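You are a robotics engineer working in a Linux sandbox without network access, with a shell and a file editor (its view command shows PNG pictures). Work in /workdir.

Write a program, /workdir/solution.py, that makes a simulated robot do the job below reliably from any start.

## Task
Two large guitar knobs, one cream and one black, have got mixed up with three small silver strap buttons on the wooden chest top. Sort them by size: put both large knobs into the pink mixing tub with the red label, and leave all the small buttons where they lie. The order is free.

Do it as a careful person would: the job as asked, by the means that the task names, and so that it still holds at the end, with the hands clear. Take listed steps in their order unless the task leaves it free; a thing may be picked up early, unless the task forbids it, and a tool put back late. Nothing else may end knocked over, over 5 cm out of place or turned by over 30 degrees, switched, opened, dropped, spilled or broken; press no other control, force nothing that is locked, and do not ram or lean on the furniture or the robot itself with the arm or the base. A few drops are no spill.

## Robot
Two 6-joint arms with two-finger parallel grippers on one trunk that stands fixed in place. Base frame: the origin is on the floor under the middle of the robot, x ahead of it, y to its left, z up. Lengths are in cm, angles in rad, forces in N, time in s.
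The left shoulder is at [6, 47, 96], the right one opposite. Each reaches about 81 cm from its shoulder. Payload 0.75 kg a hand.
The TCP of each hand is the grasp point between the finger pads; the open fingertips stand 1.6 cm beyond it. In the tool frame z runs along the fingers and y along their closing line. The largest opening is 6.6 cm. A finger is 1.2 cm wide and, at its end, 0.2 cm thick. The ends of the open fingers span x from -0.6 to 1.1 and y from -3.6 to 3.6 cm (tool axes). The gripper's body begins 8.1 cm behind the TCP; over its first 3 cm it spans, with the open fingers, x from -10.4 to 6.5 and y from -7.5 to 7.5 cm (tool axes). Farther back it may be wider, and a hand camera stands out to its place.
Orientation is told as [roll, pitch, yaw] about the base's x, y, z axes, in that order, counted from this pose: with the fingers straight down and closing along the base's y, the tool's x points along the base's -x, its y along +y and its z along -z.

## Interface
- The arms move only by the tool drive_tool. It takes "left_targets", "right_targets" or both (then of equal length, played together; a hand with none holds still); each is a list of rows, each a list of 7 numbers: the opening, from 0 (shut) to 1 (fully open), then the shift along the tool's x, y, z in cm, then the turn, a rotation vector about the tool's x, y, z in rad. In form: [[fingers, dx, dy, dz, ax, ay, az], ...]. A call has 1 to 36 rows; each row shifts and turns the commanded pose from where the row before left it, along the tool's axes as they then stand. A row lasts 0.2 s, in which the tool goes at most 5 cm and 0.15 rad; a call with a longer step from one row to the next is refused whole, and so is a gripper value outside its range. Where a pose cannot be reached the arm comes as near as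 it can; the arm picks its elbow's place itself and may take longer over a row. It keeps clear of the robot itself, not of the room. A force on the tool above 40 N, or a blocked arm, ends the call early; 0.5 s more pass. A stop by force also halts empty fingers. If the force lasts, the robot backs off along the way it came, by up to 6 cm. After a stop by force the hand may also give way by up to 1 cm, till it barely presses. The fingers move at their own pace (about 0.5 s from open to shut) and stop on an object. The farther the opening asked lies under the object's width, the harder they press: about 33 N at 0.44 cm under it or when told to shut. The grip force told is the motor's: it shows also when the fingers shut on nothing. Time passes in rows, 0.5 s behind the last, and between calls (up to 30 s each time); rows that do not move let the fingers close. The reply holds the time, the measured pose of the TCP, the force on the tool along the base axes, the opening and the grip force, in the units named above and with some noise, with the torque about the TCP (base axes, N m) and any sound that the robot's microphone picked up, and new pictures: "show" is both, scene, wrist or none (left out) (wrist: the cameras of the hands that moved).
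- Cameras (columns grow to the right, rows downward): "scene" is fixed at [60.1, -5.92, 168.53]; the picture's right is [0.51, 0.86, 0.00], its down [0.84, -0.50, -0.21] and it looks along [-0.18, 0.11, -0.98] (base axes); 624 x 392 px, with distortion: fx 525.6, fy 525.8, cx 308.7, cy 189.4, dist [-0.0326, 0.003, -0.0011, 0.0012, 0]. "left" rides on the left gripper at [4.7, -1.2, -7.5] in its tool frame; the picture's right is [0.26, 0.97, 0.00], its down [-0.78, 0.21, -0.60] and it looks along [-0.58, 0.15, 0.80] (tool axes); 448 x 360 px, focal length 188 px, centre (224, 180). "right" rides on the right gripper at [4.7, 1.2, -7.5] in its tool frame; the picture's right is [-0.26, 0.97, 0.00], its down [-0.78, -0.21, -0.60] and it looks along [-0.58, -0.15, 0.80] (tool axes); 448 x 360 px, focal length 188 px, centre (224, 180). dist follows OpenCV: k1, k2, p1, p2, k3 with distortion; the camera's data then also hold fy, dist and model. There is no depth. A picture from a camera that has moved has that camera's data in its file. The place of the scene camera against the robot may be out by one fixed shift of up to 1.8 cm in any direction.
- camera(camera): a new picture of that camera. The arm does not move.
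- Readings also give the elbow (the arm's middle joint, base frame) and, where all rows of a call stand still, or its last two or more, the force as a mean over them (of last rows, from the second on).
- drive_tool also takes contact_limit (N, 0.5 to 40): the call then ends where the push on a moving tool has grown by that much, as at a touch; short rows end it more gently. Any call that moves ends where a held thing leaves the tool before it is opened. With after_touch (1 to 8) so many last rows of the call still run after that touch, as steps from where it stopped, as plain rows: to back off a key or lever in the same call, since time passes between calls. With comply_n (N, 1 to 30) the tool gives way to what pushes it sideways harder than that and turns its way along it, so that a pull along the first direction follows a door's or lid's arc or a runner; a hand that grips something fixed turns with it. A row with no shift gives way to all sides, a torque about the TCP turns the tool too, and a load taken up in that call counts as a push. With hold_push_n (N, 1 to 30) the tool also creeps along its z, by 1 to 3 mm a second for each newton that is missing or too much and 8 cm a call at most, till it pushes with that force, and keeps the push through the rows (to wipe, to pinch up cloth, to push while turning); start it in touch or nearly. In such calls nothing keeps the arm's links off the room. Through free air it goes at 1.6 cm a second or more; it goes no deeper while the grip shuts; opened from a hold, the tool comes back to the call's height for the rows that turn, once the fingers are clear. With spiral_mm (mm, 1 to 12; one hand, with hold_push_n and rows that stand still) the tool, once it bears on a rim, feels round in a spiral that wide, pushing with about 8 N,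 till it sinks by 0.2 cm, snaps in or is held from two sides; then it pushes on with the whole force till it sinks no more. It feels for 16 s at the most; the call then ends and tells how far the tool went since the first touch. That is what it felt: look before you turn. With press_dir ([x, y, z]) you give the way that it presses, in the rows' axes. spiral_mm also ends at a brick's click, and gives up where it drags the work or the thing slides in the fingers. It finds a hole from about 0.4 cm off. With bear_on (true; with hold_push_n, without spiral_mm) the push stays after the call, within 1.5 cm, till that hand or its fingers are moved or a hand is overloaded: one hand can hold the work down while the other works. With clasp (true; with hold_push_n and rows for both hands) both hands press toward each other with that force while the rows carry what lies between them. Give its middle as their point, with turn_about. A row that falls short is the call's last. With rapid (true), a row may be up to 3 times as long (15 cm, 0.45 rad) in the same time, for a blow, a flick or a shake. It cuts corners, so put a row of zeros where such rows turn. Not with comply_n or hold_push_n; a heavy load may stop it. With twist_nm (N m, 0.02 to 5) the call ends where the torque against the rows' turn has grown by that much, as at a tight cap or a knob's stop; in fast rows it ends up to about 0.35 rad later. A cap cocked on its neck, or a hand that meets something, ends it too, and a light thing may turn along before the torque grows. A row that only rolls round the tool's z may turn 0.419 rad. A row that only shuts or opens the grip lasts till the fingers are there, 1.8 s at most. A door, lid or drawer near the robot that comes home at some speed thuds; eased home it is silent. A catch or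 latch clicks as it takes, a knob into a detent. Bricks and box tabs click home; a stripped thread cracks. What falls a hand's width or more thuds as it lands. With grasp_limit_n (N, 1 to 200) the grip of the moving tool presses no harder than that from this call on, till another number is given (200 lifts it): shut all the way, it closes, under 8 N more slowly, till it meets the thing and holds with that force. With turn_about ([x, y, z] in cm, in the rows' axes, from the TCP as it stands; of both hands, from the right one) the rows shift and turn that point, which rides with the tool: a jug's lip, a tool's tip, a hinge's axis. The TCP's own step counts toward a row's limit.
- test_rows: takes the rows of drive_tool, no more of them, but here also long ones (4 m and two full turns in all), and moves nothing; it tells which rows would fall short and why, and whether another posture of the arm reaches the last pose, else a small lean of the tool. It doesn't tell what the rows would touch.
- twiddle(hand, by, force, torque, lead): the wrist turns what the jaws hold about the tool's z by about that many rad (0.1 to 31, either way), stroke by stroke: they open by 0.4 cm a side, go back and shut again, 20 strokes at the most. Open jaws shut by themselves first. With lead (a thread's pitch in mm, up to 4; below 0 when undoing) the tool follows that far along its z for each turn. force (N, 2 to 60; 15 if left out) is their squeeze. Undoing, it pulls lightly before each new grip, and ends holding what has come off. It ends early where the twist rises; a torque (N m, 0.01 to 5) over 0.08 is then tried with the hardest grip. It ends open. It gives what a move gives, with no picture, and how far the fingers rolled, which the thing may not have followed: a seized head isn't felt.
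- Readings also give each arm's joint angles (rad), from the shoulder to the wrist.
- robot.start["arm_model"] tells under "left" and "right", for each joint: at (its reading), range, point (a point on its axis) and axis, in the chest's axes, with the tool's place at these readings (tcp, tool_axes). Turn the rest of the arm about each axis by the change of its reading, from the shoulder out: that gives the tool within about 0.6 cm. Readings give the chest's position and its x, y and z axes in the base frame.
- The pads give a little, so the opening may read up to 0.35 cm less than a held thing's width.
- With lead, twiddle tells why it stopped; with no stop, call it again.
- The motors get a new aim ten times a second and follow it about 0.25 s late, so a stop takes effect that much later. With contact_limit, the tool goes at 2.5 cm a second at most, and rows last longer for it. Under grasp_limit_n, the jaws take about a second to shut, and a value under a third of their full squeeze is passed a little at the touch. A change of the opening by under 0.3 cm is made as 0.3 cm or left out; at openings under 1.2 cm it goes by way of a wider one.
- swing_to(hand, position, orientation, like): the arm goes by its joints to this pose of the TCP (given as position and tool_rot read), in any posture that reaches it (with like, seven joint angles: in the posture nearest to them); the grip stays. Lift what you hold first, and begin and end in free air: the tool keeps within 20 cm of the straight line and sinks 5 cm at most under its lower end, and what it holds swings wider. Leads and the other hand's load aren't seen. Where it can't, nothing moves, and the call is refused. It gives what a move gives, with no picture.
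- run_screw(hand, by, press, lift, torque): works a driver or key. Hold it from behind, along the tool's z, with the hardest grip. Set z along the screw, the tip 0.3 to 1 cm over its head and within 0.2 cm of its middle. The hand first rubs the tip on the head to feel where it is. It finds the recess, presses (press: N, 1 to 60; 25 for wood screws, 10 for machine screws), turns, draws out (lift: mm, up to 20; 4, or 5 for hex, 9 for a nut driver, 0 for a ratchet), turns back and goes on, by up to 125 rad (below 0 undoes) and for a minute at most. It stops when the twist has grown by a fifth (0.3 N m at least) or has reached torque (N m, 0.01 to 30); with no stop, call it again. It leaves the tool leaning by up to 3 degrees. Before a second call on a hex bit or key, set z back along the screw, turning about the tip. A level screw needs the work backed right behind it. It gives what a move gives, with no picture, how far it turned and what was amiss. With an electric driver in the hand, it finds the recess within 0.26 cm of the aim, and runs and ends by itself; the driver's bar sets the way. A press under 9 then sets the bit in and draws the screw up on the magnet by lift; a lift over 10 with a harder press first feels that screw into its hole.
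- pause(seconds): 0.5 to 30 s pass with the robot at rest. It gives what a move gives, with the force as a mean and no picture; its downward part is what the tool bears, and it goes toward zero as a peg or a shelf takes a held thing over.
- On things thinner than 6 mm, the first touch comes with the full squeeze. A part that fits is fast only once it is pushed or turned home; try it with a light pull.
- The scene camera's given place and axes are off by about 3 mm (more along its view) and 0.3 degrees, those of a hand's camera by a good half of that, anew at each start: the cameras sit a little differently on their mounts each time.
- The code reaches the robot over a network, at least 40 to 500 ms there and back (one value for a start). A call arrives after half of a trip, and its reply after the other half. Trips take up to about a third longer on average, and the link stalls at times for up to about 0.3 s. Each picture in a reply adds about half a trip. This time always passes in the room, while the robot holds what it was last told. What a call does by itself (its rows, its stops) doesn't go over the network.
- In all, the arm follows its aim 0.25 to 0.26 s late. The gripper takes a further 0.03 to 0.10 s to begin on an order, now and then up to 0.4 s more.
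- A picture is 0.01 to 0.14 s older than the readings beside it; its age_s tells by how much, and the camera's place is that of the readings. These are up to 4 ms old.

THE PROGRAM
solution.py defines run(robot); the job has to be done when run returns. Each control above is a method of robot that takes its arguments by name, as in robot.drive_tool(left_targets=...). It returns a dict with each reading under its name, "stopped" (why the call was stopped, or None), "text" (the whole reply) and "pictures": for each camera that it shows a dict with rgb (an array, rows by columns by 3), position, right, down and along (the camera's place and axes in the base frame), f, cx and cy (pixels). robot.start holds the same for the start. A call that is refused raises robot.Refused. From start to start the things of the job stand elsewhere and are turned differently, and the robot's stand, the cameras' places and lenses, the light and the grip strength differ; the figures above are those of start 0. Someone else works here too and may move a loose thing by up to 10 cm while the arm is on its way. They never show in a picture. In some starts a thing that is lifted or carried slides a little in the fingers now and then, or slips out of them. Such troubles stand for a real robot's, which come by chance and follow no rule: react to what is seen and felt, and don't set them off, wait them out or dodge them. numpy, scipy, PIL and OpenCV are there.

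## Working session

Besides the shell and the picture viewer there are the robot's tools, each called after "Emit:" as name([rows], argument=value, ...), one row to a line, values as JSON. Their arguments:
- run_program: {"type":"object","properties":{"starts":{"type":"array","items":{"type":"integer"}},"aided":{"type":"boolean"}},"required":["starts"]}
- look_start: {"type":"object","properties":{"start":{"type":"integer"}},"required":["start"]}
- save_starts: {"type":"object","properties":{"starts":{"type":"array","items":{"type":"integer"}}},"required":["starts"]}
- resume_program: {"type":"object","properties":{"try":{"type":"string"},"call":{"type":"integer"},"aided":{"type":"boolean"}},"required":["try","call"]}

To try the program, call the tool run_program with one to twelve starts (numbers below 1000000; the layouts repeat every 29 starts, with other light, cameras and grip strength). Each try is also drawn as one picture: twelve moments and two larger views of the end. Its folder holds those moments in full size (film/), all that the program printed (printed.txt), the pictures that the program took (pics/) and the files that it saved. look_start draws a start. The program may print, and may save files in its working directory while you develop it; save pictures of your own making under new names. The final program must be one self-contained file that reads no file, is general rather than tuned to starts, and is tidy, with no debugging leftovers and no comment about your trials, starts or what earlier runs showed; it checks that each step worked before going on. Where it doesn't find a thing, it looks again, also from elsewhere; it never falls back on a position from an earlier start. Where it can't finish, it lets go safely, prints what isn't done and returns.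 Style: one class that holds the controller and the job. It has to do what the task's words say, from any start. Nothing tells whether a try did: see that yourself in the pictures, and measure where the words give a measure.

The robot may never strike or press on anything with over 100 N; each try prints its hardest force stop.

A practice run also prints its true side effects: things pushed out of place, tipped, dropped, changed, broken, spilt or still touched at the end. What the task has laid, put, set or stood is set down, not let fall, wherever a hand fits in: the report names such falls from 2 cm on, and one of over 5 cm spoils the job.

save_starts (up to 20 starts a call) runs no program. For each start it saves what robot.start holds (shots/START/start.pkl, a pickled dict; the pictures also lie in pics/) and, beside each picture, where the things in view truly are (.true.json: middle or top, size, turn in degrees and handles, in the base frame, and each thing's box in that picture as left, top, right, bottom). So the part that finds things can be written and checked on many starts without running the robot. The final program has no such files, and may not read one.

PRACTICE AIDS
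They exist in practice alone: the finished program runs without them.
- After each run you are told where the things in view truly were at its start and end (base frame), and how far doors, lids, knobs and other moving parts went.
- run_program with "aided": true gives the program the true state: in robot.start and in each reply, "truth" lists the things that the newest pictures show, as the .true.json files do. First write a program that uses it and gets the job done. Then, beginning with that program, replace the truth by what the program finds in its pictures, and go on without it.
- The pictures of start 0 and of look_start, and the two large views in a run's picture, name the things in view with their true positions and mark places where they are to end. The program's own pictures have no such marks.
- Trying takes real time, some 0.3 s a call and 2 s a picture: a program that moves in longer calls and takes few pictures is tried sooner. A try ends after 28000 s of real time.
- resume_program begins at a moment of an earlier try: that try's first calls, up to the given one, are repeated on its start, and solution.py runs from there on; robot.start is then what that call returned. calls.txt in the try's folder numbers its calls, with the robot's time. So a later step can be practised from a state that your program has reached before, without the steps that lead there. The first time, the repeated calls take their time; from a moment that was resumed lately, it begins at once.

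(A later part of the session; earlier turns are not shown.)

Emit:
run_program(starts=[116,117,118,119,120,121,122,123,124,125])

```text
start 116: the program ran to its end; ended at 336 s after 204 calls; force stops 0; side effects: none; picture: runs/016_start116/film.png
truly, at the start (base frame, cm): cream volume knob middle [46.2, -0.1, 75.7], turned 93.0 degrees; stained mixing tub middle [57.0, -5.0, 80.8], turned -10.0 degrees; black volume knob middle [56.6, 16.5, 75.7], turned -71.0 degrees; chrome strap button middle [40.7, 17.7, 75.6], turned -30.0 degrees; chrome strap button middle [64.0, 5.9, 75.6], turned 163.0 degrees; chrome strap button middle [41.8, -0.3, 75.6], turned 158.0 degrees; yellow sanding sponge middle [42.0, -15.0, 76.3]; tack cloth middle [47.0, 37.1, 75.2], its own corners [[34.5, 45.4, 75.1], [38.8, 24.2, 75.1], [59.7, 29.1, 75.3], [55.3, 49.6, 75.1]], 95% lying open; red wiping rag middle [75.0, 28.5, 116.3], its own corners [[73.7, 38.5, 106.4], [74.0, 19.3, 106.6], [75.9, 19.4, 106.8], [75.5, 38.1, 107.1]], 8% lying open; shop radio volume knob middle [70.1, 9.8, 80.6], turned to 0.0 degrees (shut 0.0, open 270.0); top template chest drawer middle [49.4, 12.0, 64.7], slid to 0.0 (shut 0.0, open 39.3); shop radio tuning knob middle [70.1, 5.1, 80.6], turned to 0.0 degrees (shut 0.0, open 270.0)
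truly, at the end (base frame, cm): cream volume knob middle [56.0, -6.4, 76.1], turned -109.0 degrees; stained mixing tub middle [57.3, -4.9, 80.8], turned -10.0 degrees; black volume knob middle [59.3, -4.1, 76.1], turned 137.0 degrees; chrome strap button middle [40.7, 17.7, 75.6], turned -30.0 degrees; chrome strap button middle [64.0, 5.9, 75.6], turned 163.0 degrees; chrome strap button middle [41.8, -0.3, 75.6], turned 158.0 degrees; tack cloth middle [47.0, 37.1, 75.2], its own corners [[34.5, 45.4, 75.1], [38.8, 24.2, 75.1], [59.7, 29.1, 75.3], [55.3, 49.6, 75.1]], 95% lying open; yellow sanding sponge middle [42.0, -15.0, 76.3]; red wiping rag middle [75.0, 28.5, 116.3], its own corners [[73.7, 38.5, 106.4], [74.0, 19.3, 106.6], [75.9, 19.4, 106.8], [75.5, 38.1, 107.1]], 8% lying open
truly, parts that move: shop radio volume knob turns from 0 (shut) to 270 (open) degrees: 0 at the start, 0 to 0 on the way, 0 at the end; top template chest drawer slides from 0 (shut) to 393 (open) mm: 0 at the start, 0 to 0 on the way, 0 at the end; shop radio tuning knob turns from 0 (shut) to 270 (open) degrees: 0 at the start, 0 to 0 on the way, 0 at the end; second template chest drawer slides from 0 (shut) to 393 (open) mm: 0 at the start, 0 to 0 on the way, 0 at the end; third template chest drawer slides from 0 (shut) to 393 (open) mm: 0 at the start, 0 to 0 on the way, 0 at the end
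Setback: stopped in row 12 (right hand): the held thing left the tool; the commanded pose is now the measured one
Setback: stopped in row 7 (left hand): the held thing left the tool; the commanded pose is now the measured one
Setback: the right hand doesn't see the black knob
The cream knob is in the tub.
The black knob is in the tub.

start 117: the program ran to its end; ended at 135 s after 96 calls; force stops 0; side effects: none; picture: runs/016_start117/film.png
truly, at the start (base frame, cm): cream volume knob middle [47.3, -9.2, 75.7], turned -131.0 degrees; stained mixing tub middle [53.8, -22.2, 80.8], turned -12.0 degrees; black volume knob middle [49.3, 5.3, 75.7], turned 73.0 degrees; chrome strap button middle [42.2, 5.0, 75.6], turned 36.0 degrees; chrome strap button middle [56.0, -13.6, 75.6], turned -113.0 degrees; chrome strap button middle [37.5, -9.1, 75.6], turned 148.0 degrees; yellow sanding sponge middle [37.0, -30.0, 76.3]; tack cloth middle [42.0, 22.1, 75.2], its own corners [[29.5, 30.4, 75.1], [33.8, 9.2, 75.1], [54.7, 14.1, 75.3], [50.3, 34.6, 75.1]], 95% lying open; shop radio tuning knob middle [65.1, -9.9, 80.6], turned to 0.0 degrees (shut 0.0, open 270.0); top template chest drawer middle [44.4, -3.0, 64.7], slid to 0.0 (shut 0.0, open 39.3); shop radio volume knob middle [65.1, -5.2, 80.6], turned to 0.0 degrees (shut 0.0, open 270.0)
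truly, at the end (base frame, cm): cream volume knob middle [53.5, -20.2, 76.1], turned 118.0 degrees; stained mixing tub middle [53.9, -22.4, 80.8], turned -12.0 degrees; black volume knob middle [55.6, -22.0, 76.4], turned 4.0 degrees; chrome strap button middle [42.2, 5.0, 75.6], turned 36.0 degrees; chrome strap button middle [56.0, -13.6, 75.6], turned -113.0 degrees; chrome strap button middle [37.5, -9.1, 75.6], turned 148.0 degrees; yellow sanding sponge middle [37.0, -30.0, 76.3]; tack cloth middle [42.0, 22.1, 75.2], its own corners [[29.5, 30.4, 75.1], [33.8, 9.2, 75.1], [54.7, 14.1, 75.3], [50.3, 34.6, 75.1]], 95% lying open; blue foam pad middle [68.0, -30.0, 76.5]
truly, parts that move: shop radio tuning knob turns from 0 (shut) to 270 (open) degrees: 0 at the start, 0 to 0 on the way, 0 at the end; top template chest drawer slides from 0 (shut) to 393 (open) mm: 0 at the start, 0 to 0 on the way, 0 at the end; shop radio volume knob turns from 0 (shut) to 270 (open) degrees: 0 at the start, 0 to 0 on the way, 0 at the end; second template chest drawer slides from 0 (shut) to 393 (open) mm: 0 at the start, 0 to 0 on the way, 0 at the end; third template chest drawer slides from 0 (shut) to 393 (open) mm: 0 at the start, 0 to 0 on the way, 0 at the end
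Setback: stopped in row 5 (right hand): the held thing left the tool; the commanded pose is now the measured one
The cream knob is in the tub.
The black knob is in the tub.

start 118: the program ran to its end; ended at 223 s after 160 calls; force stops 0; side effects: none; picture: runs/016_start118/film.png
truly, at the start (base frame, cm): cream volume knob middle [49.2, -0.2, 75.7], turned 127.0 degrees; stained mixing tub middle [54.2, -10.7, 80.8], turned 128.0 degrees; black volume knob middle [55.2, 8.2, 75.7], turned -115.0 degrees; chrome strap button middle [45.2, 17.7, 75.6], turned -130.0 degrees; chrome strap button middle [61.9, 5.0, 75.6], turned -77.0 degrees; chrome strap button middle [34.3, -0.9, 75.6], turned 67.0 degrees; tack cloth middle [42.0, 32.1, 75.2], its own corners [[29.5, 40.4, 75.1], [33.8, 19.2, 75.1], [54.7, 24.1, 75.3], [50.3, 44.6, 75.1]], 95% lying open; yellow sanding sponge middle [37.0, -20.0, 76.3]; shop radio volume knob middle [65.1, 4.8, 80.6], turned to 0.0 degrees (shut 0.0, open 270.0); shop radio tuning knob middle [65.1, 0.1, 80.6], turned to 0.0 degrees (shut 0.0, open 270.0); top template chest drawer middle [44.4, 7.0, 64.7], slid to 0.0 (shut 0.0, open 39.3); shop radio middle [70.2, 10.0, 84.6], turned -90.0 degrees
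truly, at the end (base frame, cm): cream volume knob middle [55.1, -10.6, 76.1], turned 169.0 degrees; stained mixing tub middle [54.0, -10.7, 80.8], turned 128.0 degrees; black volume knob middle [52.9, -10.5, 76.4], turned 35.0 degrees; chrome strap button middle [45.2, 17.7, 75.6], turned -130.0 degrees; chrome strap button middle [61.9, 5.0, 75.6], turned -77.0 degrees; chrome strap button middle [34.3, -0.9, 75.6], turned 67.0 degrees; tack cloth middle [42.0, 32.1, 75.2], its own corners [[29.5, 40.4, 75.1], [33.8, 19.2, 75.1], [54.7, 24.1, 75.3], [50.3, 44.6, 75.1]], 95% lying open; yellow sanding sponge middle [37.0, -20.0, 76.3]
truly, parts that move: shop radio volume knob turns from 0 (shut) to 270 (open) degrees: 0 at the start, 0 to 0 on the way, 0 at the end; shop radio tuning knob turns from 0 (shut) to 270 (open) degrees: 0 at the start, 0 to 0 on the way, 0 at the end; top template chest drawer slides from 0 (shut) to 393 (open) mm: 0 at the start, 0 to 0 on the way, 0 at the end; second template chest drawer slides from 0 (shut) to 393 (open) mm: 0 at the start, 0 to 0 on the way, 0 at the end; third template chest drawer slides from 0 (shut) to 393 (open) mm: 0 at the start, 0 to 0 on the way, 0 at the end
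Setback: stopped in row 5 (right hand): the held thing left the tool; the commanded pose is now the measured one
The cream knob is in the tub.
The black knob is in the tub.

start 119: the program ran to its end; ended at 269 s after 192 calls; force stops 0; side effects: none; picture: runs/016_start119/film.png
truly, at the start (base frame, cm): cream volume knob middle [59.8, -2.5, 75.7], turned 5.0 degrees; stained mixing tub middle [62.7, -12.9, 80.8], turned 13.0 degrees; black volume knob middle [59.0, 5.0, 75.7], turned -146.0 degrees; chrome strap button middle [46.6, 8.8, 75.6], turned -77.0 degrees; chrome strap button middle [66.9, 1.0, 75.6], turned 75.0 degrees; chrome strap button middle [52.8, -9.1, 75.6], turned -29.0 degrees; yellow sanding sponge middle [42.0, -25.0, 76.3]; tack cloth middle [47.0, 27.1, 75.2], its own corners [[34.5, 35.4, 75.1], [38.8, 14.2, 75.1], [59.7, 19.1, 75.3], [55.3, 39.6, 75.1]], 95% lying open; red wiping rag middle [75.0, 18.5, 116.3], its own corners [[73.7, 28.5, 106.4], [74.0, 9.3, 106.6], [75.9, 9.4, 106.8], [75.5, 28.1, 107.1]], 8% lying open; shop radio tuning knob middle [70.1, -4.9, 80.6], turned to 0.0 degrees (shut 0.0, open 270.0)
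truly, at the end (base frame, cm): cream volume knob middle [63.1, -11.8, 76.8], turned 32.0 degrees; stained mixing tub middle [62.7, -13.0, 80.8], turned 13.0 degrees; black volume knob middle [63.0, -13.5, 76.1], turned 157.0 degrees; chrome strap button middle [46.6, 8.8, 75.6], turned -77.0 degrees; chrome strap button middle [66.9, 1.0, 75.6], turned 75.0 degrees; chrome strap button middle [52.8, -9.1, 75.6], turned -29.0 degrees; yellow sanding sponge middle [42.0, -25.0, 76.3]; tack cloth middle [47.0, 27.1, 75.2], its own corners [[34.5, 35.4, 75.1], [38.8, 14.2, 75.1], [59.7, 19.1, 75.3], [55.3, 39.6, 75.1]], 95% lying open
truly, parts that move: shop radio tuning knob turns from 0 (shut) to 270 (open) degrees: 0 at the start, 0 to 0 on the way, 0 at the end; shop radio volume knob turns from 0 (shut) to 270 (open) degrees: 0 at the start, 0 to 0 on the way, 0 at the end; top template chest drawer slides from 0 (shut) to 393 (open) mm: 0 at the start, 0 to 0 on the way, 0 at the end; second template chest drawer slides from 0 (shut) to 393 (open) mm: 0 at the start, 0 to 0 on the way, 0 at the end; third template chest drawer slides from 0 (shut) to 393 (open) mm: 0 at the start, 0 to 0 on the way, 0 at the end
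Setback: the right hand doesn't see the cream knob
Setback: stopped in row 5 (left hand): the held thing left the tool; the commanded pose is now the measured one
The cream knob is in the tub.
The black knob is in the tub.

start 120: the program ran to its end; ended at 174 s after 126 calls; force stops 0; side effects: none; picture: runs/016_start120/film.png
truly, at the start (base frame, cm): cream volume knob middle [54.2, 2.7, 75.7], turned 38.0 degrees; stained mixing tub middle [58.9, -14.2, 80.8], turned 27.0 degrees; black volume knob middle [51.2, 13.1, 75.7], turned 137.0 degrees; chrome strap button middle [46.9, 6.6, 75.6], turned 111.0 degrees; chrome strap button middle [66.6, 2.4, 75.6], turned -6.0 degrees; chrome strap button middle [40.9, -2.5, 75.6], turned -123.0 degrees; yellow sanding sponge middle [42.0, -20.0, 76.3]
truly, at the end (base frame, cm): cream volume knob middle [58.6, -21.5, 76.1], turned 21.0 degrees; stained mixing tub middle [58.4, -21.8, 80.8], turned 29.0 degrees; black volume knob middle [57.3, -23.5, 76.4], turned 141.0 degrees; chrome strap button middle [46.9, 6.6, 75.6], turned 111.0 degrees; chrome strap button middle [66.6, 2.4, 75.6], turned -6.0 degrees; chrome strap button middle [40.9, -2.5, 75.6], turned -123.0 degrees; tack cloth middle [47.0, 32.1, 75.2], its own corners [[34.5, 40.4, 75.1], [38.8, 19.2, 75.1], [59.7, 24.1, 75.3], [55.3, 44.6, 75.1]], 95% lying open; yellow sanding sponge middle [42.0, -20.0, 76.3]
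truly, parts that move: shop radio tuning knob turns from 0 (shut) to 270 (open) degrees: 0 at the start, 0 to 0 on the way, 0 at the end; shop radio volume knob turns from 0 (shut) to 270 (open) degrees: 0 at the start, 0 to 0 on the way, 0 at the end; top template chest drawer slides from 0 (shut) to 393 (open) mm: 0 at the start, 0 to 0 on the way, 0 at the end; second template chest drawer slides from 0 (shut) to 393 (open) mm: 0 at the start, 0 to 0 on the way, 0 at the end; third template chest drawer slides from 0 (shut) to 393 (open) mm: 0 at the start, 0 to 0 on the way, 0 at the end
Setback: the tub isn't where it was
The cream knob is in the tub.
The black knob is in the tub.

start 121: the program ran to its end; ended at 183 s after 116 calls; force stops 0; side effects: none; picture: runs/016_start121/film.png
truly, at the start (base frame, cm): cream volume knob middle [50.5, 3.3, 75.7], turned -167.0 degrees; stained mixing tub middle [53.5, -12.0, 80.8], turned 30.0 degrees; black volume knob middle [53.9, 17.6, 75.7], turned -97.0 degrees; chrome strap button middle [38.1, 6.7, 75.6], turned -1.0 degrees; chrome strap button middle [61.7, 2.7, 75.6], turned 81.0 degrees; chrome strap button middle [47.2, -1.5, 75.6], turned 134.0 degrees; tack cloth middle [42.0, 32.1, 75.2], its own corners [[29.5, 40.4, 75.1], [33.8, 19.2, 75.1], [54.7, 24.1, 75.3], [50.3, 44.6, 75.1]], 95% lying open; yellow sanding sponge middle [37.0, -20.0, 76.3]; red wiping rag middle [70.0, 23.5, 116.3], its own corners [[68.6, 33.5, 106.4], [69.0, 14.3, 106.6], [70.9, 14.4, 106.8], [70.5, 33.2, 107.1]], 8% lying open; shop radio volume knob middle [65.1, 4.8, 80.6], turned to 0.0 degrees (shut 0.0, open 270.0); top template chest drawer middle [44.4, 7.0, 64.7], slid to 0.0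 (shut 0.0, open 39.3)
truly, at the end (base frame, cm): cream volume knob middle [53.5, -17.3, 76.1], turned -169.0 degrees; stained mixing tub middle [53.2, -17.4, 80.8], turned 32.0 degrees; black volume knob middle [53.1, -19.4, 76.4], turned 83.0 degrees; chrome strap button middle [38.1, 6.7, 75.6], turned -1.0 degrees; chrome strap button middle [61.7, 2.7, 75.6], turned 81.0 degrees; chrome strap button middle [47.2, -1.5, 75.6], turned 134.0 degrees; tack cloth middle [42.0, 32.1, 75.2], its own corners [[29.5, 40.4, 75.1], [33.8, 19.2, 75.1], [54.7, 24.1, 75.3], [50.3, 44.6, 75.1]], 95% lying open; blue wiping rag middle [70.0, 47.7, 116.3], its own corners [[69.5, 57.7, 106.2], [68.6, 38.7, 107.2], [70.8, 38.6, 106.5], [71.4, 57.8, 107.3]], 8% lying open; yellow sanding sponge middle [37.0, -20.0, 76.3]; red wiping rag middle [70.0, 23.5, 116.3], its own corners [[68.6, 33.5, 106.4], [69.0, 14.3, 106.6], [70.9, 14.4, 106.8], [70.5, 33.2, 107.1]], 8% lying open
truly, parts that move: shop radio volume knob turns from 0 (shut) to 270 (open) degrees: 0 at the start, 0 to 0 on the way, 0 at the end; top template chest drawer slides from 0 (shut) to 393 (open) mm: 0 at the start, 0 to 0 on the way, 0 at the end; shop radio tuning knob turns from 0 (shut) to 270 (open) degrees: 0 at the start, 0 to 0 on the way, 0 at the end; second template chest drawer slides from 0 (shut) to 393 (open) mm: 0 at the start, 0 to 0 on the way, 0 at the end; third template chest drawer slides from 0 (shut) to 393 (open) mm: 0 at the start, 0 to 0 on the way, 0 at the end
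Setback: the tub isn't where it was
The cream knob is in the tub.
The black knob is in the tub.

start 122: the program ran to its end; ended at 192 s after 141 calls; force stops 0; side effects: none; picture: runs/016_start122/film.png
truly, at the start (base frame, cm): cream volume knob middle [51.4, 0.5, 75.7], turned 60.0 degrees; stained mixing tub middle [56.2, -16.9, 80.8], turned -101.0 degrees; black volume knob middle [54.9, 7.2, 75.7], turned -171.0 degrees; chrome strap button middle [43.0, 6.2, 75.6], turned -152.0 degrees; chrome strap button middle [59.2, -5.2, 75.6], turned 40.0 degrees; chrome strap button middle [43.5, -8.4, 75.6], turned 41.0 degrees; yellow sanding sponge middle [37.0, -25.0, 76.3]; tack cloth middle [42.0, 27.1, 75.2], its own corners [[29.5, 35.4, 75.1], [33.8, 14.2, 75.1], [54.7, 19.1, 75.3], [50.3, 39.6, 75.1]], 95% lying open; shop radio tuning knob middle [65.1, -4.9, 80.6], turned to 0.0 degrees (shut 0.0, open 270.0); shop radio volume knob middle [65.1, -0.2, 80.6], turned to 0.0 degrees (shut 0.0, open 270.0); red wiping rag middle [70.0, 18.5, 116.3], its own corners [[68.6, 28.5, 106.4], [69.0, 9.3, 106.6], [70.9, 9.4, 106.8], [70.5, 28.2, 107.1]], 8% lying open
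truly, at the end (base frame, cm): cream volume knob middle [56.8, -14.7, 76.1], turned -118.0 degrees; stained mixing tub middle [56.2, -17.0, 80.8], turned -101.0 degrees; black volume knob middle [55.5, -16.4, 76.1], turned -170.0 degrees; chrome strap button middle [43.0, 6.2, 75.6], turned -152.0 degrees; chrome strap button middle [59.2, -5.2, 75.6], turned 40.0 degrees; chrome strap button middle [43.5, -8.4, 75.6], turned 41.0 degrees; yellow sanding sponge middle [37.0, -25.0, 76.3]; tack cloth middle [42.0, 27.1, 75.2], its own corners [[29.5, 35.4, 75.1], [33.8, 14.2, 75.1], [54.7, 19.1, 75.3], [50.3, 39.6, 75.1]], 95% lying open; blue wiping rag middle [70.0, 42.7, 116.3], its own corners [[69.5, 52.7, 106.2], [68.6, 33.7, 107.2], [70.8, 33.6, 106.5], [71.4, 52.8, 107.3]], 8% lying open; red wiping rag middle [70.0, 18.5, 116.3], its own corners [[68.6, 28.5, 106.4], [69.0, 9.3, 106.6], [70.9, 9.4, 106.8], [70.5, 28.2, 107.1]], 8% lying open; white wiping rag middle [70.0, 68.1, 116.3], its own corners [[69.0, 78.2, 106.9], [69.4, 58.9, 106.6], [70.6, 58.7, 106.7], [71.0, 77.6, 106.7]], 7% lying open
truly, parts that move: shop radio tuning knob turns from 0 (shut) to 270 (open) degrees: 0 at the start, 0 to 0 on the way, 0 at the end; shop radio volume knob turns from 0 (shut) to 270 (open) degrees: 0 at the start, 0 to 0 on the way, 0 at the end; top template chest drawer slides from 0 (shut) to 393 (open) mm: 0 at the start, 0 to 0 on the way, 0 at the end; second template chest drawer slides from 0 (shut) to 393 (open) mm: 0 at the start, 0 to 0 on the way, 0 at the end; third template chest drawer slides from 0 (shut) to 393 (open) mm: 0 at the start, 0 to 0 on the way, 0 at the end
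Setback: stopped in row 5 (left hand): the held thing left the tool; the commanded pose is now the measured one
Setback: stopped in row 7 (left hand): the held thing left the tool; the commanded pose is now the measured one
The cream knob is in the tub.
The black knob is in the tub.

start 123: the program ran to its end; ended at 284 s after 150 calls; force stops 0; side effects: none; picture: runs/016_start123/film.png
truly, at the start (base frame, cm): cream volume knob middle [45.8, 9.3, 75.7], turned 96.0 degrees; stained mixing tub middle [52.3, -3.0, 80.8], turned -102.0 degrees; black volume knob middle [56.5, 16.1, 75.7], turned 169.0 degrees; chrome strap button middle [39.2, 14.0, 75.6], turned -109.0 degrees; chrome strap button middle [61.9, 1.4, 75.6], turned 21.0 degrees; chrome strap button middle [37.0, 1.1, 75.6], turned 118.0 degrees; yellow sanding sponge middle [37.0, -20.0, 76.3]; tack cloth middle [42.0, 32.1, 75.2], its own corners [[29.5, 40.4, 75.1], [33.8, 19.2, 75.1], [54.7, 24.1, 75.3], [50.3, 44.6, 75.1]], 95% lying open; red wiping rag middle [70.0, 23.5, 116.3], its own corners [[68.6, 33.5, 106.4], [69.0, 14.3, 106.6], [70.9, 14.4, 106.8], [70.5, 33.2, 107.1]], 8% lying open; blue wiping rag middle [70.0, 47.7, 116.3], its own corners [[69.5, 57.7, 106.2], [68.6, 38.7, 107.2], [70.8, 38.6, 106.5], [71.4, 57.8, 107.3]], 8% lying open
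truly, at the end (base frame, cm): cream volume knob middle [50.2, -2.4, 76.4], turned 21.0 degrees; stained mixing tub middle [52.2, -2.8, 80.8], turned -102.0 degrees; black volume knob middle [52.8, -3.8, 76.1], turned 158.0 degrees; chrome strap button middle [39.2, 14.0, 75.6], turned -109.0 degrees; chrome strap button middle [61.9, 1.4, 75.6], turned 21.0 degrees; chrome strap button middle [37.0, 1.1, 75.6], turned 118.0 degrees; tack cloth middle [42.0, 32.1, 75.2], its own corners [[29.5, 40.4, 75.1], [33.8, 19.2, 75.1], [54.7, 24.1, 75.3], [50.3, 44.6, 75.1]], 95% lying open; yellow sanding sponge middle [37.0, -20.0, 76.3]; blue wiping rag middle [70.0, 47.7, 116.3], its own corners [[69.5, 57.7, 106.2], [68.6, 38.7, 107.2], [70.8, 38.6, 106.5], [71.4, 57.8, 107.3]], 8% lying open; red wiping rag middle [70.0, 23.5, 116.3], its own corners [[68.6, 33.5, 106.4], [69.0, 14.3, 106.6], [70.9, 14.4, 106.8], [70.5, 33.2, 107.1]], 8% lying open
truly, parts that move: shop radio volume knob turns from 0 (shut) to 270 (open) degrees: 0 at the start, 0 to 0 on the way, 0 at the end; shop radio tuning knob turns from 0 (shut) to 270 (open) degrees: 0 at the start, 0 to 0 on the way, 0 at the end; top template chest drawer slides from 0 (shut) to 393 (open) mm: 0 at the start, 0 to 0 on the way, 0 at the end; second template chest drawer slides from 0 (shut) to 393 (open) mm: 0 at the start, 0 to 0 on the way, 0 at the end; third template chest drawer slides from 0 (shut) to 393 (open) mm: 0 at the start, 0 to 0 on the way, 0 at the end
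Setback: the left hand doesn't see the cream knob
Setback: the left hand doesn't see the cream knob
Setback: the left hand doesn't see the cream knob
Setback: the left hand doesn't see the cream knob
The cream knob is in the tub.
The black knob is in the tub.

start 124: the program ran to its end; ended at 283 s after 169 calls; force stops 0; side effects: none; picture: runs/016_start124/film.png
truly, at the start (base frame, cm): cream volume knob middle [45.7, -6.4, 75.7], turned -152.0 degrees; stained mixing tub middle [57.2, -14.8, 80.8], turned -171.0 degrees; black volume knob middle [46.2, 10.3, 75.7], turned -88.0 degrees; chrome strap button middle [36.1, 10.5, 75.6], turned 14.0 degrees; chrome strap button middle [59.3, 1.1, 75.6], turned 179.0 degrees; chrome strap button middle [42.9, -1.4, 75.6], turned -138.0 degrees; yellow sanding sponge middle [37.0, -20.0, 76.3]; tack cloth middle [42.0, 32.1, 75.2], its own corners [[29.5, 40.4, 75.1], [33.8, 19.2, 75.1], [54.7, 24.1, 75.3], [50.3, 44.6, 75.1]], 95% lying open; shop radio tuning knob middle [65.1, 0.1, 80.6], turned to 0.0 degrees (shut 0.0, open 270.0)
truly, at the end (base frame, cm): cream volume knob middle [59.3, -15.4, 76.4], turned -80.0 degrees; stained mixing tub middle [57.3, -14.8, 80.8], turned -171.0 degrees; black volume knob middle [59.3, -13.1, 76.4], turned -31.0 degrees; chrome strap button middle [36.1, 10.5, 75.6], turned 14.0 degrees; chrome strap button middle [59.3, 1.1, 75.6], turned 179.0 degrees; chrome strap button middle [42.9, -1.4, 75.6], turned -138.0 degrees; tack cloth middle [42.0, 32.1, 75.2], its own corners [[29.5, 40.4, 75.1], [33.8, 19.2, 75.1], [54.7, 24.1, 75.3], [50.3, 44.6, 75.1]], 95% lying open; yellow sanding sponge middle [37.0, -20.0, 76.3]
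truly, parts that move: shop radio tuning knob turns from 0 (shut) to 270 (open) degrees: 0 at the start, 0 to 0 on the way, 0 at the end; shop radio volume knob turns from 0 (shut) to 270 (open) degrees: 0 at the start, 0 to 0 on the way, 0 at the end; top template chest drawer slides from 0 (shut) to 393 (open) mm: 0 at the start, 0 to 0 on the way, 0 at the end; second template chest drawer slides from 0 (shut) to 393 (open) mm: 0 at the start, 0 to 0 on the way, 0 at the end; third template chest drawer slides from 0 (shut) to 393 (open) mm: 0 at the start, 0 to 0 on the way, 0 at the end
Setback: stopped in row 8 (right hand): the held thing left the tool; the commanded pose is now the measured one
Setback: stopped in row 16 (right hand): the held thing left the tool; the commanded pose is now the measured one
Setback: stopped in row 5 (right hand): the held thing left the tool; the commanded pose is now the measured one
The cream knob is in the tub.
The black knob is in the tub.

start 125: the program ran to its end; ended at 212 s after 150 calls; force stops 0; side effects: none; picture: runs/016_start125/film.png
truly, at the start (base frame, cm): cream volume knob middle [46.1, -0.3, 75.7], turned -2.0 degrees; stained mixing tub middle [51.0, -10.4, 80.8], turned -146.0 degrees; black volume knob middle [48.6, 17.0, 75.7], turned 2.0 degrees; chrome strap button middle [34.0, 12.8, 75.6], turned -144.0 degrees; chrome strap button middle [53.3, 3.6, 75.6], turned 63.0 degrees; chrome strap button middle [29.8, -1.4, 75.6], turned -9.0 degrees; yellow sanding sponge middle [37.0, -20.0, 76.3]; tack cloth middle [42.0, 32.1, 75.2], its own corners [[29.5, 40.4, 75.1], [33.8, 19.2, 75.1], [54.7, 24.1, 75.3], [50.3, 44.6, 75.1]], 95% lying open; shop radio volume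 knob middle [65.1, 4.8, 80.6], turned to 0.0 degrees (shut 0.0, open 270.0); shop radio middle [70.2, 10.0, 84.6], turned -90.0 degrees; shop radio tuning knob middle [65.1, 0.1, 80.6], turned to 0.0 degrees (shut 0.0, open 270.0); top template chest drawer middle [44.4, 7.0, 64.7], slid to 0.0 (shut 0.0, open 39.3)
truly, at the end (base frame, cm): cream volume knob middle [54.4, -19.4, 76.1], turned -34.0 degrees; stained mixing tub middle [54.3, -18.7, 80.8], turned -145.0 degrees; black volume knob middle [55.6, -18.0, 76.4], turned 85.0 degrees; chrome strap button middle [34.0, 12.8, 75.6], turned -144.0 degrees; chrome strap button middle [53.3, 3.6, 75.6], turned 63.0 degrees; chrome strap button middle [29.8, -1.4, 75.6], turned -9.0 degrees; tack cloth middle [42.0, 32.1, 75.2], its own corners [[29.5, 40.4, 75.1], [33.8, 19.2, 75.1], [54.7, 24.1, 75.3], [50.3, 44.6, 75.1]], 95% lying open; yellow sanding sponge middle [37.0, -20.0, 76.3]
truly, parts that move: shop radio volume knob turns from 0 (shut) to 270 (open) degrees: 0 at the start, 0 to 0 on the way, 0 at the end; shop radio tuning knob turns from 0 (shut) to 270 (open) degrees: 0 at the start, 0 to 0 on the way, 0 at the end; top template chest drawer slides from 0 (shut) to 393 (open) mm: 0 at the start, 0 to 0 on the way, 0 at the end; second template chest drawer slides from 0 (shut) to 393 (open) mm: 0 at the start, 0 to 0 on the way, 0 at the end; third template chest drawer slides from 0 (shut) to 393 (open) mm: 0 at the start, 0 to 0 on the way, 0 at the end
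Setback: the left hand doesn't see the black knob
Setback: the tub isn't where it was
The cream knob is in the tub.
The black knob is in the tub.
```

```bash
cd /workdir; wc -l dev/prog.py; sed -n 1,400p dev/prog.py
```

```text
1067 dev/prog.py
"""Put the two large guitar knobs into the pink tub and leave the strap buttons alone.

The scene camera maps the chest top; each hand then homes in with its own camera, since
the arm's readings are too rough for so small a thing. A knob that the hand at the tub
can't reach is first set down between the arms by the other hand.
Lengths are in cm, angles in rad. A hand's "tip" is the point between its fingertips,
and its "axes" are the tool's x, y and z as the columns of a matrix.
"""
from types import SimpleNamespace

import cv2
import numpy as np
from scipy import ndimage, optimize
from scipy.spatial.transform import Rotation

HANDS = ("left", "right")
KNOBS = ("cream", "black")
UP = np.array([0.0, 0.0, 1.0])

# The things of the job.
TOP = 75.0
TOP_MIDDLE, TOP_HALF = (52.0, 5.0), (30.0, 45.0)   # the stretch in front of the robot that is mapped
KNOB_RADIUS, KNOB_MIDDLE = 1.3, 0.45               # the latter is the height of its outline's centre
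TUB_HEIGHT, TUB_MOUTH, TUB_FOOT = 11.5, 4.8, 3.6
RIM = TOP + TUB_HEIGHT
LOW_HEIGHT, PAD_HEIGHT, TALL_HEIGHT = 1.5, 3.0, 20.0

# The arm.
SHOULDER = {"left": np.array([6.0, 47.0, 96.0]), "right": np.array([6.0, -47.0, 96.0])}
UPPER_ARM, FOREARM, WRIST_TO_TIP = 30.6, 30.0, 21.6
WRIST_AXES = np.array([[0.0, 0.0, 1.0], [0.0, 1.0, 0.0], [-1.0, 0.0, 0.0]])
LONGEST_REACH = 59.0   # shoulder to wrist; a straighter elbow makes the force reading useless
LOWEST_UPPER_ARM = 0.17   # its least slope, where the shoulder joint ends
LIFT_LAG = 3.0         # how far the soft joints trail an upward move

# The hand, in tool axes.
FINGERS_DOWN = np.diag([-1.0, 1.0, -1.0])
TIP_BEYOND_TCP = 1.6
FULL_OPENING = 6.6
# Sections of a finger: z from the tip, half width, inner and outer face from the pad.
FINGER = np.array([[0.0, 0.55, 0.1, 0.3], [-1.6, 0.95, 0.2, 0.85], [-3.6, 1.55, 0.35, 1.8],
                   [-5.6, 2.3, 0.55, 2.6], [-7.3, 2.9, 0.7, 2.8], [-9.0, 2.0, 0.7, 2.8]])
# Boxes of the hand's body, from the tip: rail, hand camera, camera block, wrist.
BODY = [((-1.8, 1.8), (-7.7, 7.7), (-12.3, -8.9)), ((4.2, 6.3), (-2.3, 2.3), (-10.7, -8.6)),
        ((-10.6, -6.2), (-2.3, 2.3), (-15.0, -10.4)), ((-3.5, 3.5), (-3.0, 3.0), (-23.0, -12.3))]

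LEANS, TILTS = np.radians(np.arange(-48, 39, 2.5)), np.radians([-10, -5, 0, 5, 10])
APPROACH_OPENING = 4.5
RELEASE_OPENING = 3.0
CLOSING_FORCE = 10.0   # enough to drag the fingertips over the top
GRIP_FORCE = 5.0       # the knob tapers, and a hard squeeze drives it out of the fingers
TOUCH_FORCE = 3.5      # keeps the fingertips on the top, so that they don't ride up the knob
SKIRT_WIDTH = 2.1      # a narrower grip has missed the knob's skirt
CRUISE = RIM + 3.5
NEAR_VIEWS, WIDE_VIEWS = [(0, 0), (2, 9)], [(0, -14), (-15, 0), (0, 22), (-8, 36), (-12, -25)]
ROUNDS, SEARCHES = 30, 3


# ---------------------------------------------------------------- seeing

def project(picture, points):
    """Pixel places of points in the base frame."""
    offset = np.asarray(points, float) - picture["position"]
    depth = np.maximum(offset @ picture["along"], 0.05)
    x, y = offset @ picture["right"] / depth, offset @ picture["down"] / depth
    if picture.get("dist") is not None:
        k1, k2, p1, p2, k3 = picture["dist"]
        r2 = np.minimum(x * x + y * y, 1.0)
        gain = 1 + r2 * (k1 + r2 * (k2 + r2 * k3))
        x, y = (x * gain + 2 * p1 * x * y + p2 * (r2 + 2 * x * x),
                y * gain + 2 * p2 * x * y + p1 * (r2 + 2 * y * y))
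    return np.stack([picture["cx"] + picture["f"] * x,
                     picture["cy"] + picture.get("fy", picture["f"]) * y], -1)


def apart(a, b):
    """The level distance between two places."""
    return np.linalg.norm(a[:2] - b[:2])


def at_height(eye, point, height):
    """Where the line of sight through the point meets that height."""
    return eye + (point - eye) * (height - eye[2]) / (point[2] - eye[2])


def finger_mask(picture, sections):
    """The pixels that a finger covers, from the corners of its sections in the base frame."""
    mask = np.zeros(picture["rgb"].shape[:2], np.uint8)
    pixels = np.clip(project(picture, sections), -2000, 2000).round().astype(np.int32)
    for near, far in zip(pixels, pixels[1:]):
        cv2.fillConvexPoly(mask, cv2.convexHull(np.r_[near, far]), 1)
    return mask


def past_fingers(picture, fingers, margin):
    """The mask of the pixels of a hand's picture that its fingers leave free by that margin."""
    covered = np.max([finger_mask(picture, finger) for finger in fingers], axis=0)
    return 1 - cv2.dilate(covered, np.ones((2 * margin + 1,) * 2, np.uint8))


def mount_error(picture, fingers, reach=20, size=28):
    """How far a hand's camera sits from its given place, by where it sees the dark fingertips.

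    None if they don't stand out from what lies behind them.
    """
    light = np.log(6 + cv2.GaussianBlur(np.asarray(picture["rgb"], np.float32).mean(2), (0, 0), 1.0))
    ends, seen = fingers[:, 0].mean(1), []
    for finger, pixel in zip(fingers, project(picture, ends)):
        def window(image, half):
            return cv2.getRectSubPix(image.astype(np.float32), (2 * half + 1,) * 2, pixel.round().tolist())
        mask, band = window(finger_mask(picture, finger), size), np.ones((7, 7), np.uint8)
        outside, inside = cv2.dilate(mask, band) - mask, mask - cv2.erode(mask, band)
        contrast = cv2.matchTemplate(window(light, size + reach),
                                     outside / outside.sum() - inside / inside.sum(), cv2.TM_CCORR)
        _, best, _, place = cv2.minMaxLoc(contrast)
        if best < 0.4:
            return None
        seen.append(pixel + place - reach)
    fit = optimize.least_squares(lambda error: (project(picture, ends - error) - seen).ravel(), np.zeros(3))
    return fit.x if abs(fit.fun).max() < 2.5 and np.linalg.norm(fit.x) < 1.2 else None


def top_view(picture, centre, half, cell, height):
    """The picture as a map of a level plane, in colour measures that shadows hardly change.

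    light: log brightness; warm: red against blue; green: green against both, which is
    about zero for wood, a little above for the cream knob and far below for the tub.
    Where there is glare, the red is cut off and the colour can't be trusted.
    """
    half = np.broadcast_to(half, 2)
    lines = [centre[i] + np.arange(-half[i], half[i], cell) for i in (0, 1)]
    xy = np.stack(np.meshgrid(*lines, indexing="ij"), -1)
    pixels = project(picture, np.dstack([xy, np.full(xy.shape[:2], height)])).astype(np.float32)
    rgb = cv2.GaussianBlur(np.asarray(picture["rgb"], np.float32), (0, 0), 0.7)
    free = picture.get("free", np.ones(rgb.shape[:2], np.uint8))
    red, green, blue = np.moveaxis(np.log(6 + cv2.remap(
        rgb, pixels, None, cv2.INTER_LINEAR, borderMode=cv2.BORDER_REPLICATE)), -1, 0)
    return SimpleNamespace(
        xy=xy, cell=cell, height=height, eye=np.asarray(picture["position"], float),
        seen=cv2.remap(free, pixels, None, cv2.INTER_NEAREST) > 0, glare=red > np.log(6 + 251),
        light=(red + green + blue) / 3, warm=red - blue, green=green - 0.56 * red - 0.44 * blue)


def annulus(view, inner, outer):
    """A ring-shaped kernel on the view's grid."""
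    n = int(round(outer / view.cell))
    radii = np.hypot(*np.mgrid[-n:n + 1, -n:n + 1])
    return (radii >= inner / view.cell) & (radii <= n + 0.3)


def disc(view, radius):
    return annulus(view, 0.0, radius).astype(np.uint8)


def grown(view, mask, radius):
    return cv2.dilate(mask.astype(np.uint8), disc(view, radius)) > 0


def opened(view, mask, radius):
    """The parts of the mask in which a disc of that radius fits."""
    return cv2.morphologyEx(mask.astype(np.uint8), cv2.MORPH_OPEN, disc(view, radius)) > 0


def mapped(view, values, xy):
    """The view's values at those places."""
    cells = np.moveaxis((xy - view.xy[0, 0]) / view.cell, -1, 0)
    return ndimage.map_coordinates(values, cells, order=0, mode="nearest")


def away_from(view, places):
    """The mask of the cells that lie more than a knob's width from all the places."""
    mask = np.ones_like(view.seen)
    for place in places:
        mask &= distance_to(view, place) > 2 * KNOB_RADIUS
    return mask


def patch_areas(view, mask):
    """For each cell, the area of the connected patch of the mask that it belongs to."""
    labels, _ = ndimage.label(mask)
    return np.bincount(labels.ravel())[labels] * view.cell ** 2 * mask


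def distance_to(view, point):
    return np.linalg.norm(view.xy - point[:2], axis=-1)


def masked_mean(values, mask, kernel):
    """Means of the masked values under the kernel, and the share of it that they fill."""
    kernel = kernel.astype(np.float32) / kernel.sum()
    total, share = (cv2.filter2D(a.astype(np.float32), -1, kernel, borderType=cv2.BORDER_CONSTANT)
                    for a in (values * mask, mask))
    return total / np.maximum(share, 1e-3), share


def hulls(mask):
    """The mask with each of its patches filled out to its convex hull."""
    filled = np.zeros(mask.shape, np.uint8)
    for outline in cv2.findContours(mask.astype(np.uint8), cv2.RETR_EXTERNAL, cv2.CHAIN_APPROX_SIMPLE)[0]:
        cv2.fillConvexPoly(filled, cv2.convexHull(outline), 1)
    return filled > 0


def against_wood(view):
    """The colour measures less those of the wood in the view, with the tint of glare taken out."""
    wood = view.seen & ~view.glare & (abs(view.green) < 0.08) & (view.warm > 0.15)
    if wood.sum() < 50:
        wood = np.ones_like(wood)
    wood &= view.light >= np.percentile(view.light[wood], 30)
    light, warm, green = (a - np.median(a[wood]) for a in (view.light, view.warm, view.green))
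    sheen = opened(view, view.glare & (abs(green) < 0.115), 0.9)
    return light, warm, green - sheen * masked_mean(green, sheen, disc(view, 2.5))[0]


def find_knob(view, kind, where):
    """The knob's place, if it lies where the mask allows, else None.

    A knob is a round patch of its size that differs from what lies round it on all sides:
    the cream one is greener, the black one darker and less warm. Deep shade is dark and a
    little green as well, but it is warmer than the lit wood.
    """
    light, warm, green = against_wood(view)
    dark = (light + 1.5 * warm < -0.8) & (warm < -0.05) & ~view.glare
    if kind == "cream":
        measure = green - 0.14 * np.clip(warm - 0.05, 0.0, 0.35) * (light < -0.2)
        least, plain = 0.03, view.seen & ~dark & (measure < 0.04)
        unlike, size = (abs(green) > 0.115) | (light + 1.5 * warm < -1.2), 1.5
    else:
        measure = np.minimum(-light - 2.5 * np.maximum(warm, -0.25), -1.6 * light).clip(-0.2)
        least, plain = 0.9, view.seen & ~dark
        unlike, size = (abs(green) > 0.1) | (dark & (measure > 0.85)), 12.0
    unlike = patch_areas(view, opened(view, view.seen & unlike, 0.2)) > size
    ground = view.seen & ~grown(view, unlike, 0.3)

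    inside, share = masked_mean(measure, ground, disc(view, 0.9))
    ring = annulus(view, 1.65, 2.35)
    n = len(ring) // 2
    sector = np.floor(np.arctan2(*np.mgrid[-n:n + 1, -n:n + 1]) / (np.pi / 4)) % 8
    means, shares = np.array([masked_mean(measure, plain, ring & (sector == k))
                              for k in range(8)]).swapaxes(0, 1)
    around = np.sort(np.where(shares > 0.5, means, -np.inf), axis=0)
    usable = where & (share > 0.7) & np.isfinite(around[-4]) & (masked_mean(plain, view.seen, ring)[0] > 0.7)
    score = np.where(usable, inside - np.maximum(around[-2], 0.0), 0.0)

    smooth, _ = masked_mean(measure, ground, disc(view, 0.2))
    for _ in range(4):
        peak = np.unravel_index(score.argmax(), score.shape)
        if score[peak] < least:
            break
        gap = distance_to(view, view.xy[peak])
        patch = ground & (gap < 2.6) & (smooth > inside[peak] - score[peak] / 2)
        areas = patch_areas(view, opened(view, ndimage.binary_fill_holes(patch), 0.2))
        cells = view.xy[hulls(areas == areas.max())]
        if 2.6 < len(cells) * view.cell ** 2 < 9.0 and np.linalg.norm(cells - cells.mean(0), axis=1).max() < 2.0:
            return np.append(cells.mean(0), view.height)
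        score[gap < 2.0] = 0.0
    return None


def find_knob_near(picture, kind, place):
    """The knob's place in a hand's picture and how far aside from the given place it shows.

    The picture is laid out square to the line of sight, so that the knob keeps its size.
    """
    eye = np.asarray(picture["position"], float)
    turn = Rotation.align_vectors([UP], [eye - place])[0]
    square = dict(picture, position=place + turn.apply(eye - place),
                  **{name: turn.apply(picture[name]) for name in ("right", "down", "along")})
    view = top_view(square, place, 7.5, 0.1, place[2])
    found = find_knob(view, kind, distance_to(view, place) < 5.0)
    if found is None:
        return None, np.inf
    return at_height(eye, place + turn.inv().apply(found - place), place[2]), apart(found, place)


def pink_cells(view):
    return view.seen & (view.green < -0.13) & (view.green + 0.56 * view.warm < 0.08) & (view.warm < 0.9)


def find_tub(view):
    """The middle of the tub's mouth and its seeming radius, from the circle round its pink inside."""
    pink = ndimage.binary_fill_holes(opened(view, pink_cells(view), 0.3))
    pink = patch_areas(view, pink) > 6
    edge = pink & ~ndimage.binary_erosion(pink, border_value=1) & ~grown(view, ~view.seen, 0.2)
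    points = view.xy[edge]
    if len(points) * view.cell < 8:
        return None

    everywhere = np.ones_like(edge)
    ring = annulus(view, TUB_MOUTH - 0.5, TUB_MOUTH + 0.5)
    votes, _ = masked_mean(masked_mean(edge, everywhere, disc(view, 0.3))[0], everywhere, ring)
    filled, _ = masked_mean(pink, view.seen, disc(view, TUB_MOUTH - 0.6))
    centre = view.xy[np.unravel_index((votes * filled).argmax(), votes.shape)]
    radius = TUB_MOUTH
    for band in (1.0, 0.6, 0.4, 0.25, 0.25):
        arc = points[abs(np.linalg.norm(points - centre, axis=1) - radius) < band]
        if len(arc) * view.cell < 8:
            return None
        fit = np.linalg.lstsq(np.c_[2 * arc, np.ones(len(arc))], (arc ** 2).sum(1), rcond=None)[0]
        centre, radius = fit[:2], np.sqrt(fit[2] + fit[:2] @ fit[:2])
    bearings = np.unique(np.floor(np.degrees(np.arctan2(*(arc - centre).T)) / 10))
    within = view.seen & (distance_to(view, centre) < radius - 0.4)
    if abs(radius / TUB_MOUTH - 1) > 0.2 or len(bearings) < 14 or pink[within].mean() < 0.7:
        return None
    # The circle's size tells how far off the mouth really is.
    return view.eye + (np.append(centre, view.height) - view.eye) * TUB_MOUTH / radius


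def tub_in_scene(picture):
    """The middle of the tub's mouth as the scene camera sees it, else None."""
    view = top_view(picture, TOP_MIDDLE, TOP_HALF, 0.2, RIM)
    mouth = find_tub(view)
    return None if mouth is None else at_height(view.eye, mouth, RIM)


def knobs_in_tub(picture, mouth):
    """Which knobs show inside the tub's mouth: spots that aren't pink, but yellowish or grey."""
    view = top_view(picture, mouth, 6.0, 0.1, mouth[2] - TUB_HEIGHT + 1.0)
    scale = (view.eye[2] - view.height) / (view.eye[2] - mouth[2])
    within = distance_to(view, at_height(view.eye, mouth, view.height)) < (TUB_MOUTH - 0.6) * scale
    within &= view.seen & (distance_to(view, mouth) < TUB_FOOT + 1.0)
    (green, share), (warm, _) = (masked_mean(a, within, disc(view, 0.35)) for a in (view.green, view.warm))
    within &= share > 0.9
    if (within & pink_cells(view)).sum() * view.cell ** 2 < 10:
        return set()
    pink = np.median(green[within])
    green, warm = (green - pink) * within, warm - np.median(warm[within])
    spots = (green == cv2.dilate(green, disc(view, 0.6))) & (green > 0.6 * abs(pink))
    return {"cream" if hue > -0.42 else "black" for hue in warm[spots] / green[spots]}


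def tub_radius(z):
    return np.interp(z, [TOP, RIM], [TUB_FOOT, TUB_MOUTH])


def map_top(picture, ruled_out):
    """The tub, the knobs and what a hand has to keep clear of, from the scene camera.

    ruled_out: for each kind of knob, the places at which it needn't be sought.
    """
    view = top_view(picture, TOP_MIDDLE, TOP_HALF, 0.2, TOP + KNOB_MIDDLE)
    light, warm, green = against_wood(view)
    dark = (light + 1.5 * warm < -0.9) | ((warm < -0.2) & (light < -0.25))
    foreign = view.seen & (dark | (abs(green) > 0.085))
    # Things have sharp outlines; the sheen on the wood and most shadows are soft.
    sharp = sum(ndimage.gaussian_gradient_magnitude(a, 1.0) for a in (light, warm)) > 0.075
    areas = patch_areas(view, opened(view, view.seen & ~foreign & ~sharp, 0.6))
    bare = areas == areas.max()
    top = whole = hulls(bare)
    amid_wood = masked_mean(areas > 10, view.seen, annulus(view, 2.2, 3.2))[0] > 0.35

    tub = tub_in_scene(picture)
    if tub is not None:
        for z in np.linspace(TOP, RIM, 7):
            middle = at_height(view.eye, np.append(tub[:2], z), view.height)
            scale = (view.eye[2] - view.height) / (view.eye[2] - z)
            beside = distance_to(view, middle) > (tub_radius(z) + 0.8) * scale
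            top, foreign = top & beside, foreign & beside

    knobs = {kind: find_knob(view, kind, top & amid_wood & away_from(view, ruled_out[kind])) for kind in KNOBS}
    knobs = {kind: place for kind, place in knobs.items() if place is not None}

    low = opened(view, top & ~bare & (foreign | grown(view, sharp, 0.2)), 0.6)
    large = patch_areas(view, opened(view, top & foreign, 0.6)) > 14
    cloth = hulls(patch_areas(view, large & (green > 0.085) & (warm < 0.35)) > 14)
    blue = grown(view, patch_areas(view, large & (view.warm < -0.35)) > 8, 1.5)
    ahead, no_knob = view.xy[..., 0], away_from(view, knobs.values())
    radio = foreign & dark & ~blue & no_knob & (ahead > TOP_MIDDLE[0])
    radio &= grown(view, patch_areas(view, radio & large) > 8, 8.0) & opened(view, radio | ~view.seen, 1.0)
    radio &= patch_areas(view, radio) > 9
    # The radio's own knobs stand out from its front, and it may go on beyond the picture's edge.
    tall = grown(view, radio, 1.5) | (grown(view, radio, 2.6) & low & no_knob)
    tall |= ~view.seen & (ahead > ahead[radio].min(initial=np.inf))
    return SimpleNamespace(view=view, tub=tub, knobs=knobs, whole=whole, bare=bare,
                           low=low, pads=large & ~cloth, tall=tall)


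# ---------------------------------------------------------------- planning

def arm_angles(hand, tip, axes):
    """The distance from shoulder to wrist, and the five angles that give the hand its axes:
    the forearm's heading and slope, and the wrist's three joints."""
    arm = tip - WRIST_TO_TIP * axes[..., 2] - SHOULDER[hand]
    reach = np.linalg.norm(arm, axis=-1)
    at_wrist = np.arccos(np.clip((reach ** 2 + FOREARM ** 2 - UPPER_ARM ** 2) / (2 * reach * FOREARM), -1, 1))
    forearm = np.stack([np.arctan2(arm[..., 1], arm[..., 0]), at_wrist - np.arcsin(arm[..., 2] / reach)], -1)
    wrist = Rotation.from_euler("ZY", forearm).inv() * Rotation.from_matrix(axes @ WRIST_AXES.T)
    return reach, np.concatenate([forearm, wrist.as_euler("XYX")], -1)


def axes_from(angles):
    """The hand's axes at the five angles of arm_angles."""
    turn = Rotation.from_euler("ZY", angles[..., :2]) * Rotation.from_euler("XYX", angles[..., 2:])
    return turn.as_matrix() @ WRIST_AXES


def path_through(hand, poses, step):
    """Tips and axes on straight lines through the poses; the wrist turns within its range."""
    knots = [np.r_[tip, arm_angles(hand, tip, axes)[1]] for tip, axes in poses]
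    path = [knots[0]]
```

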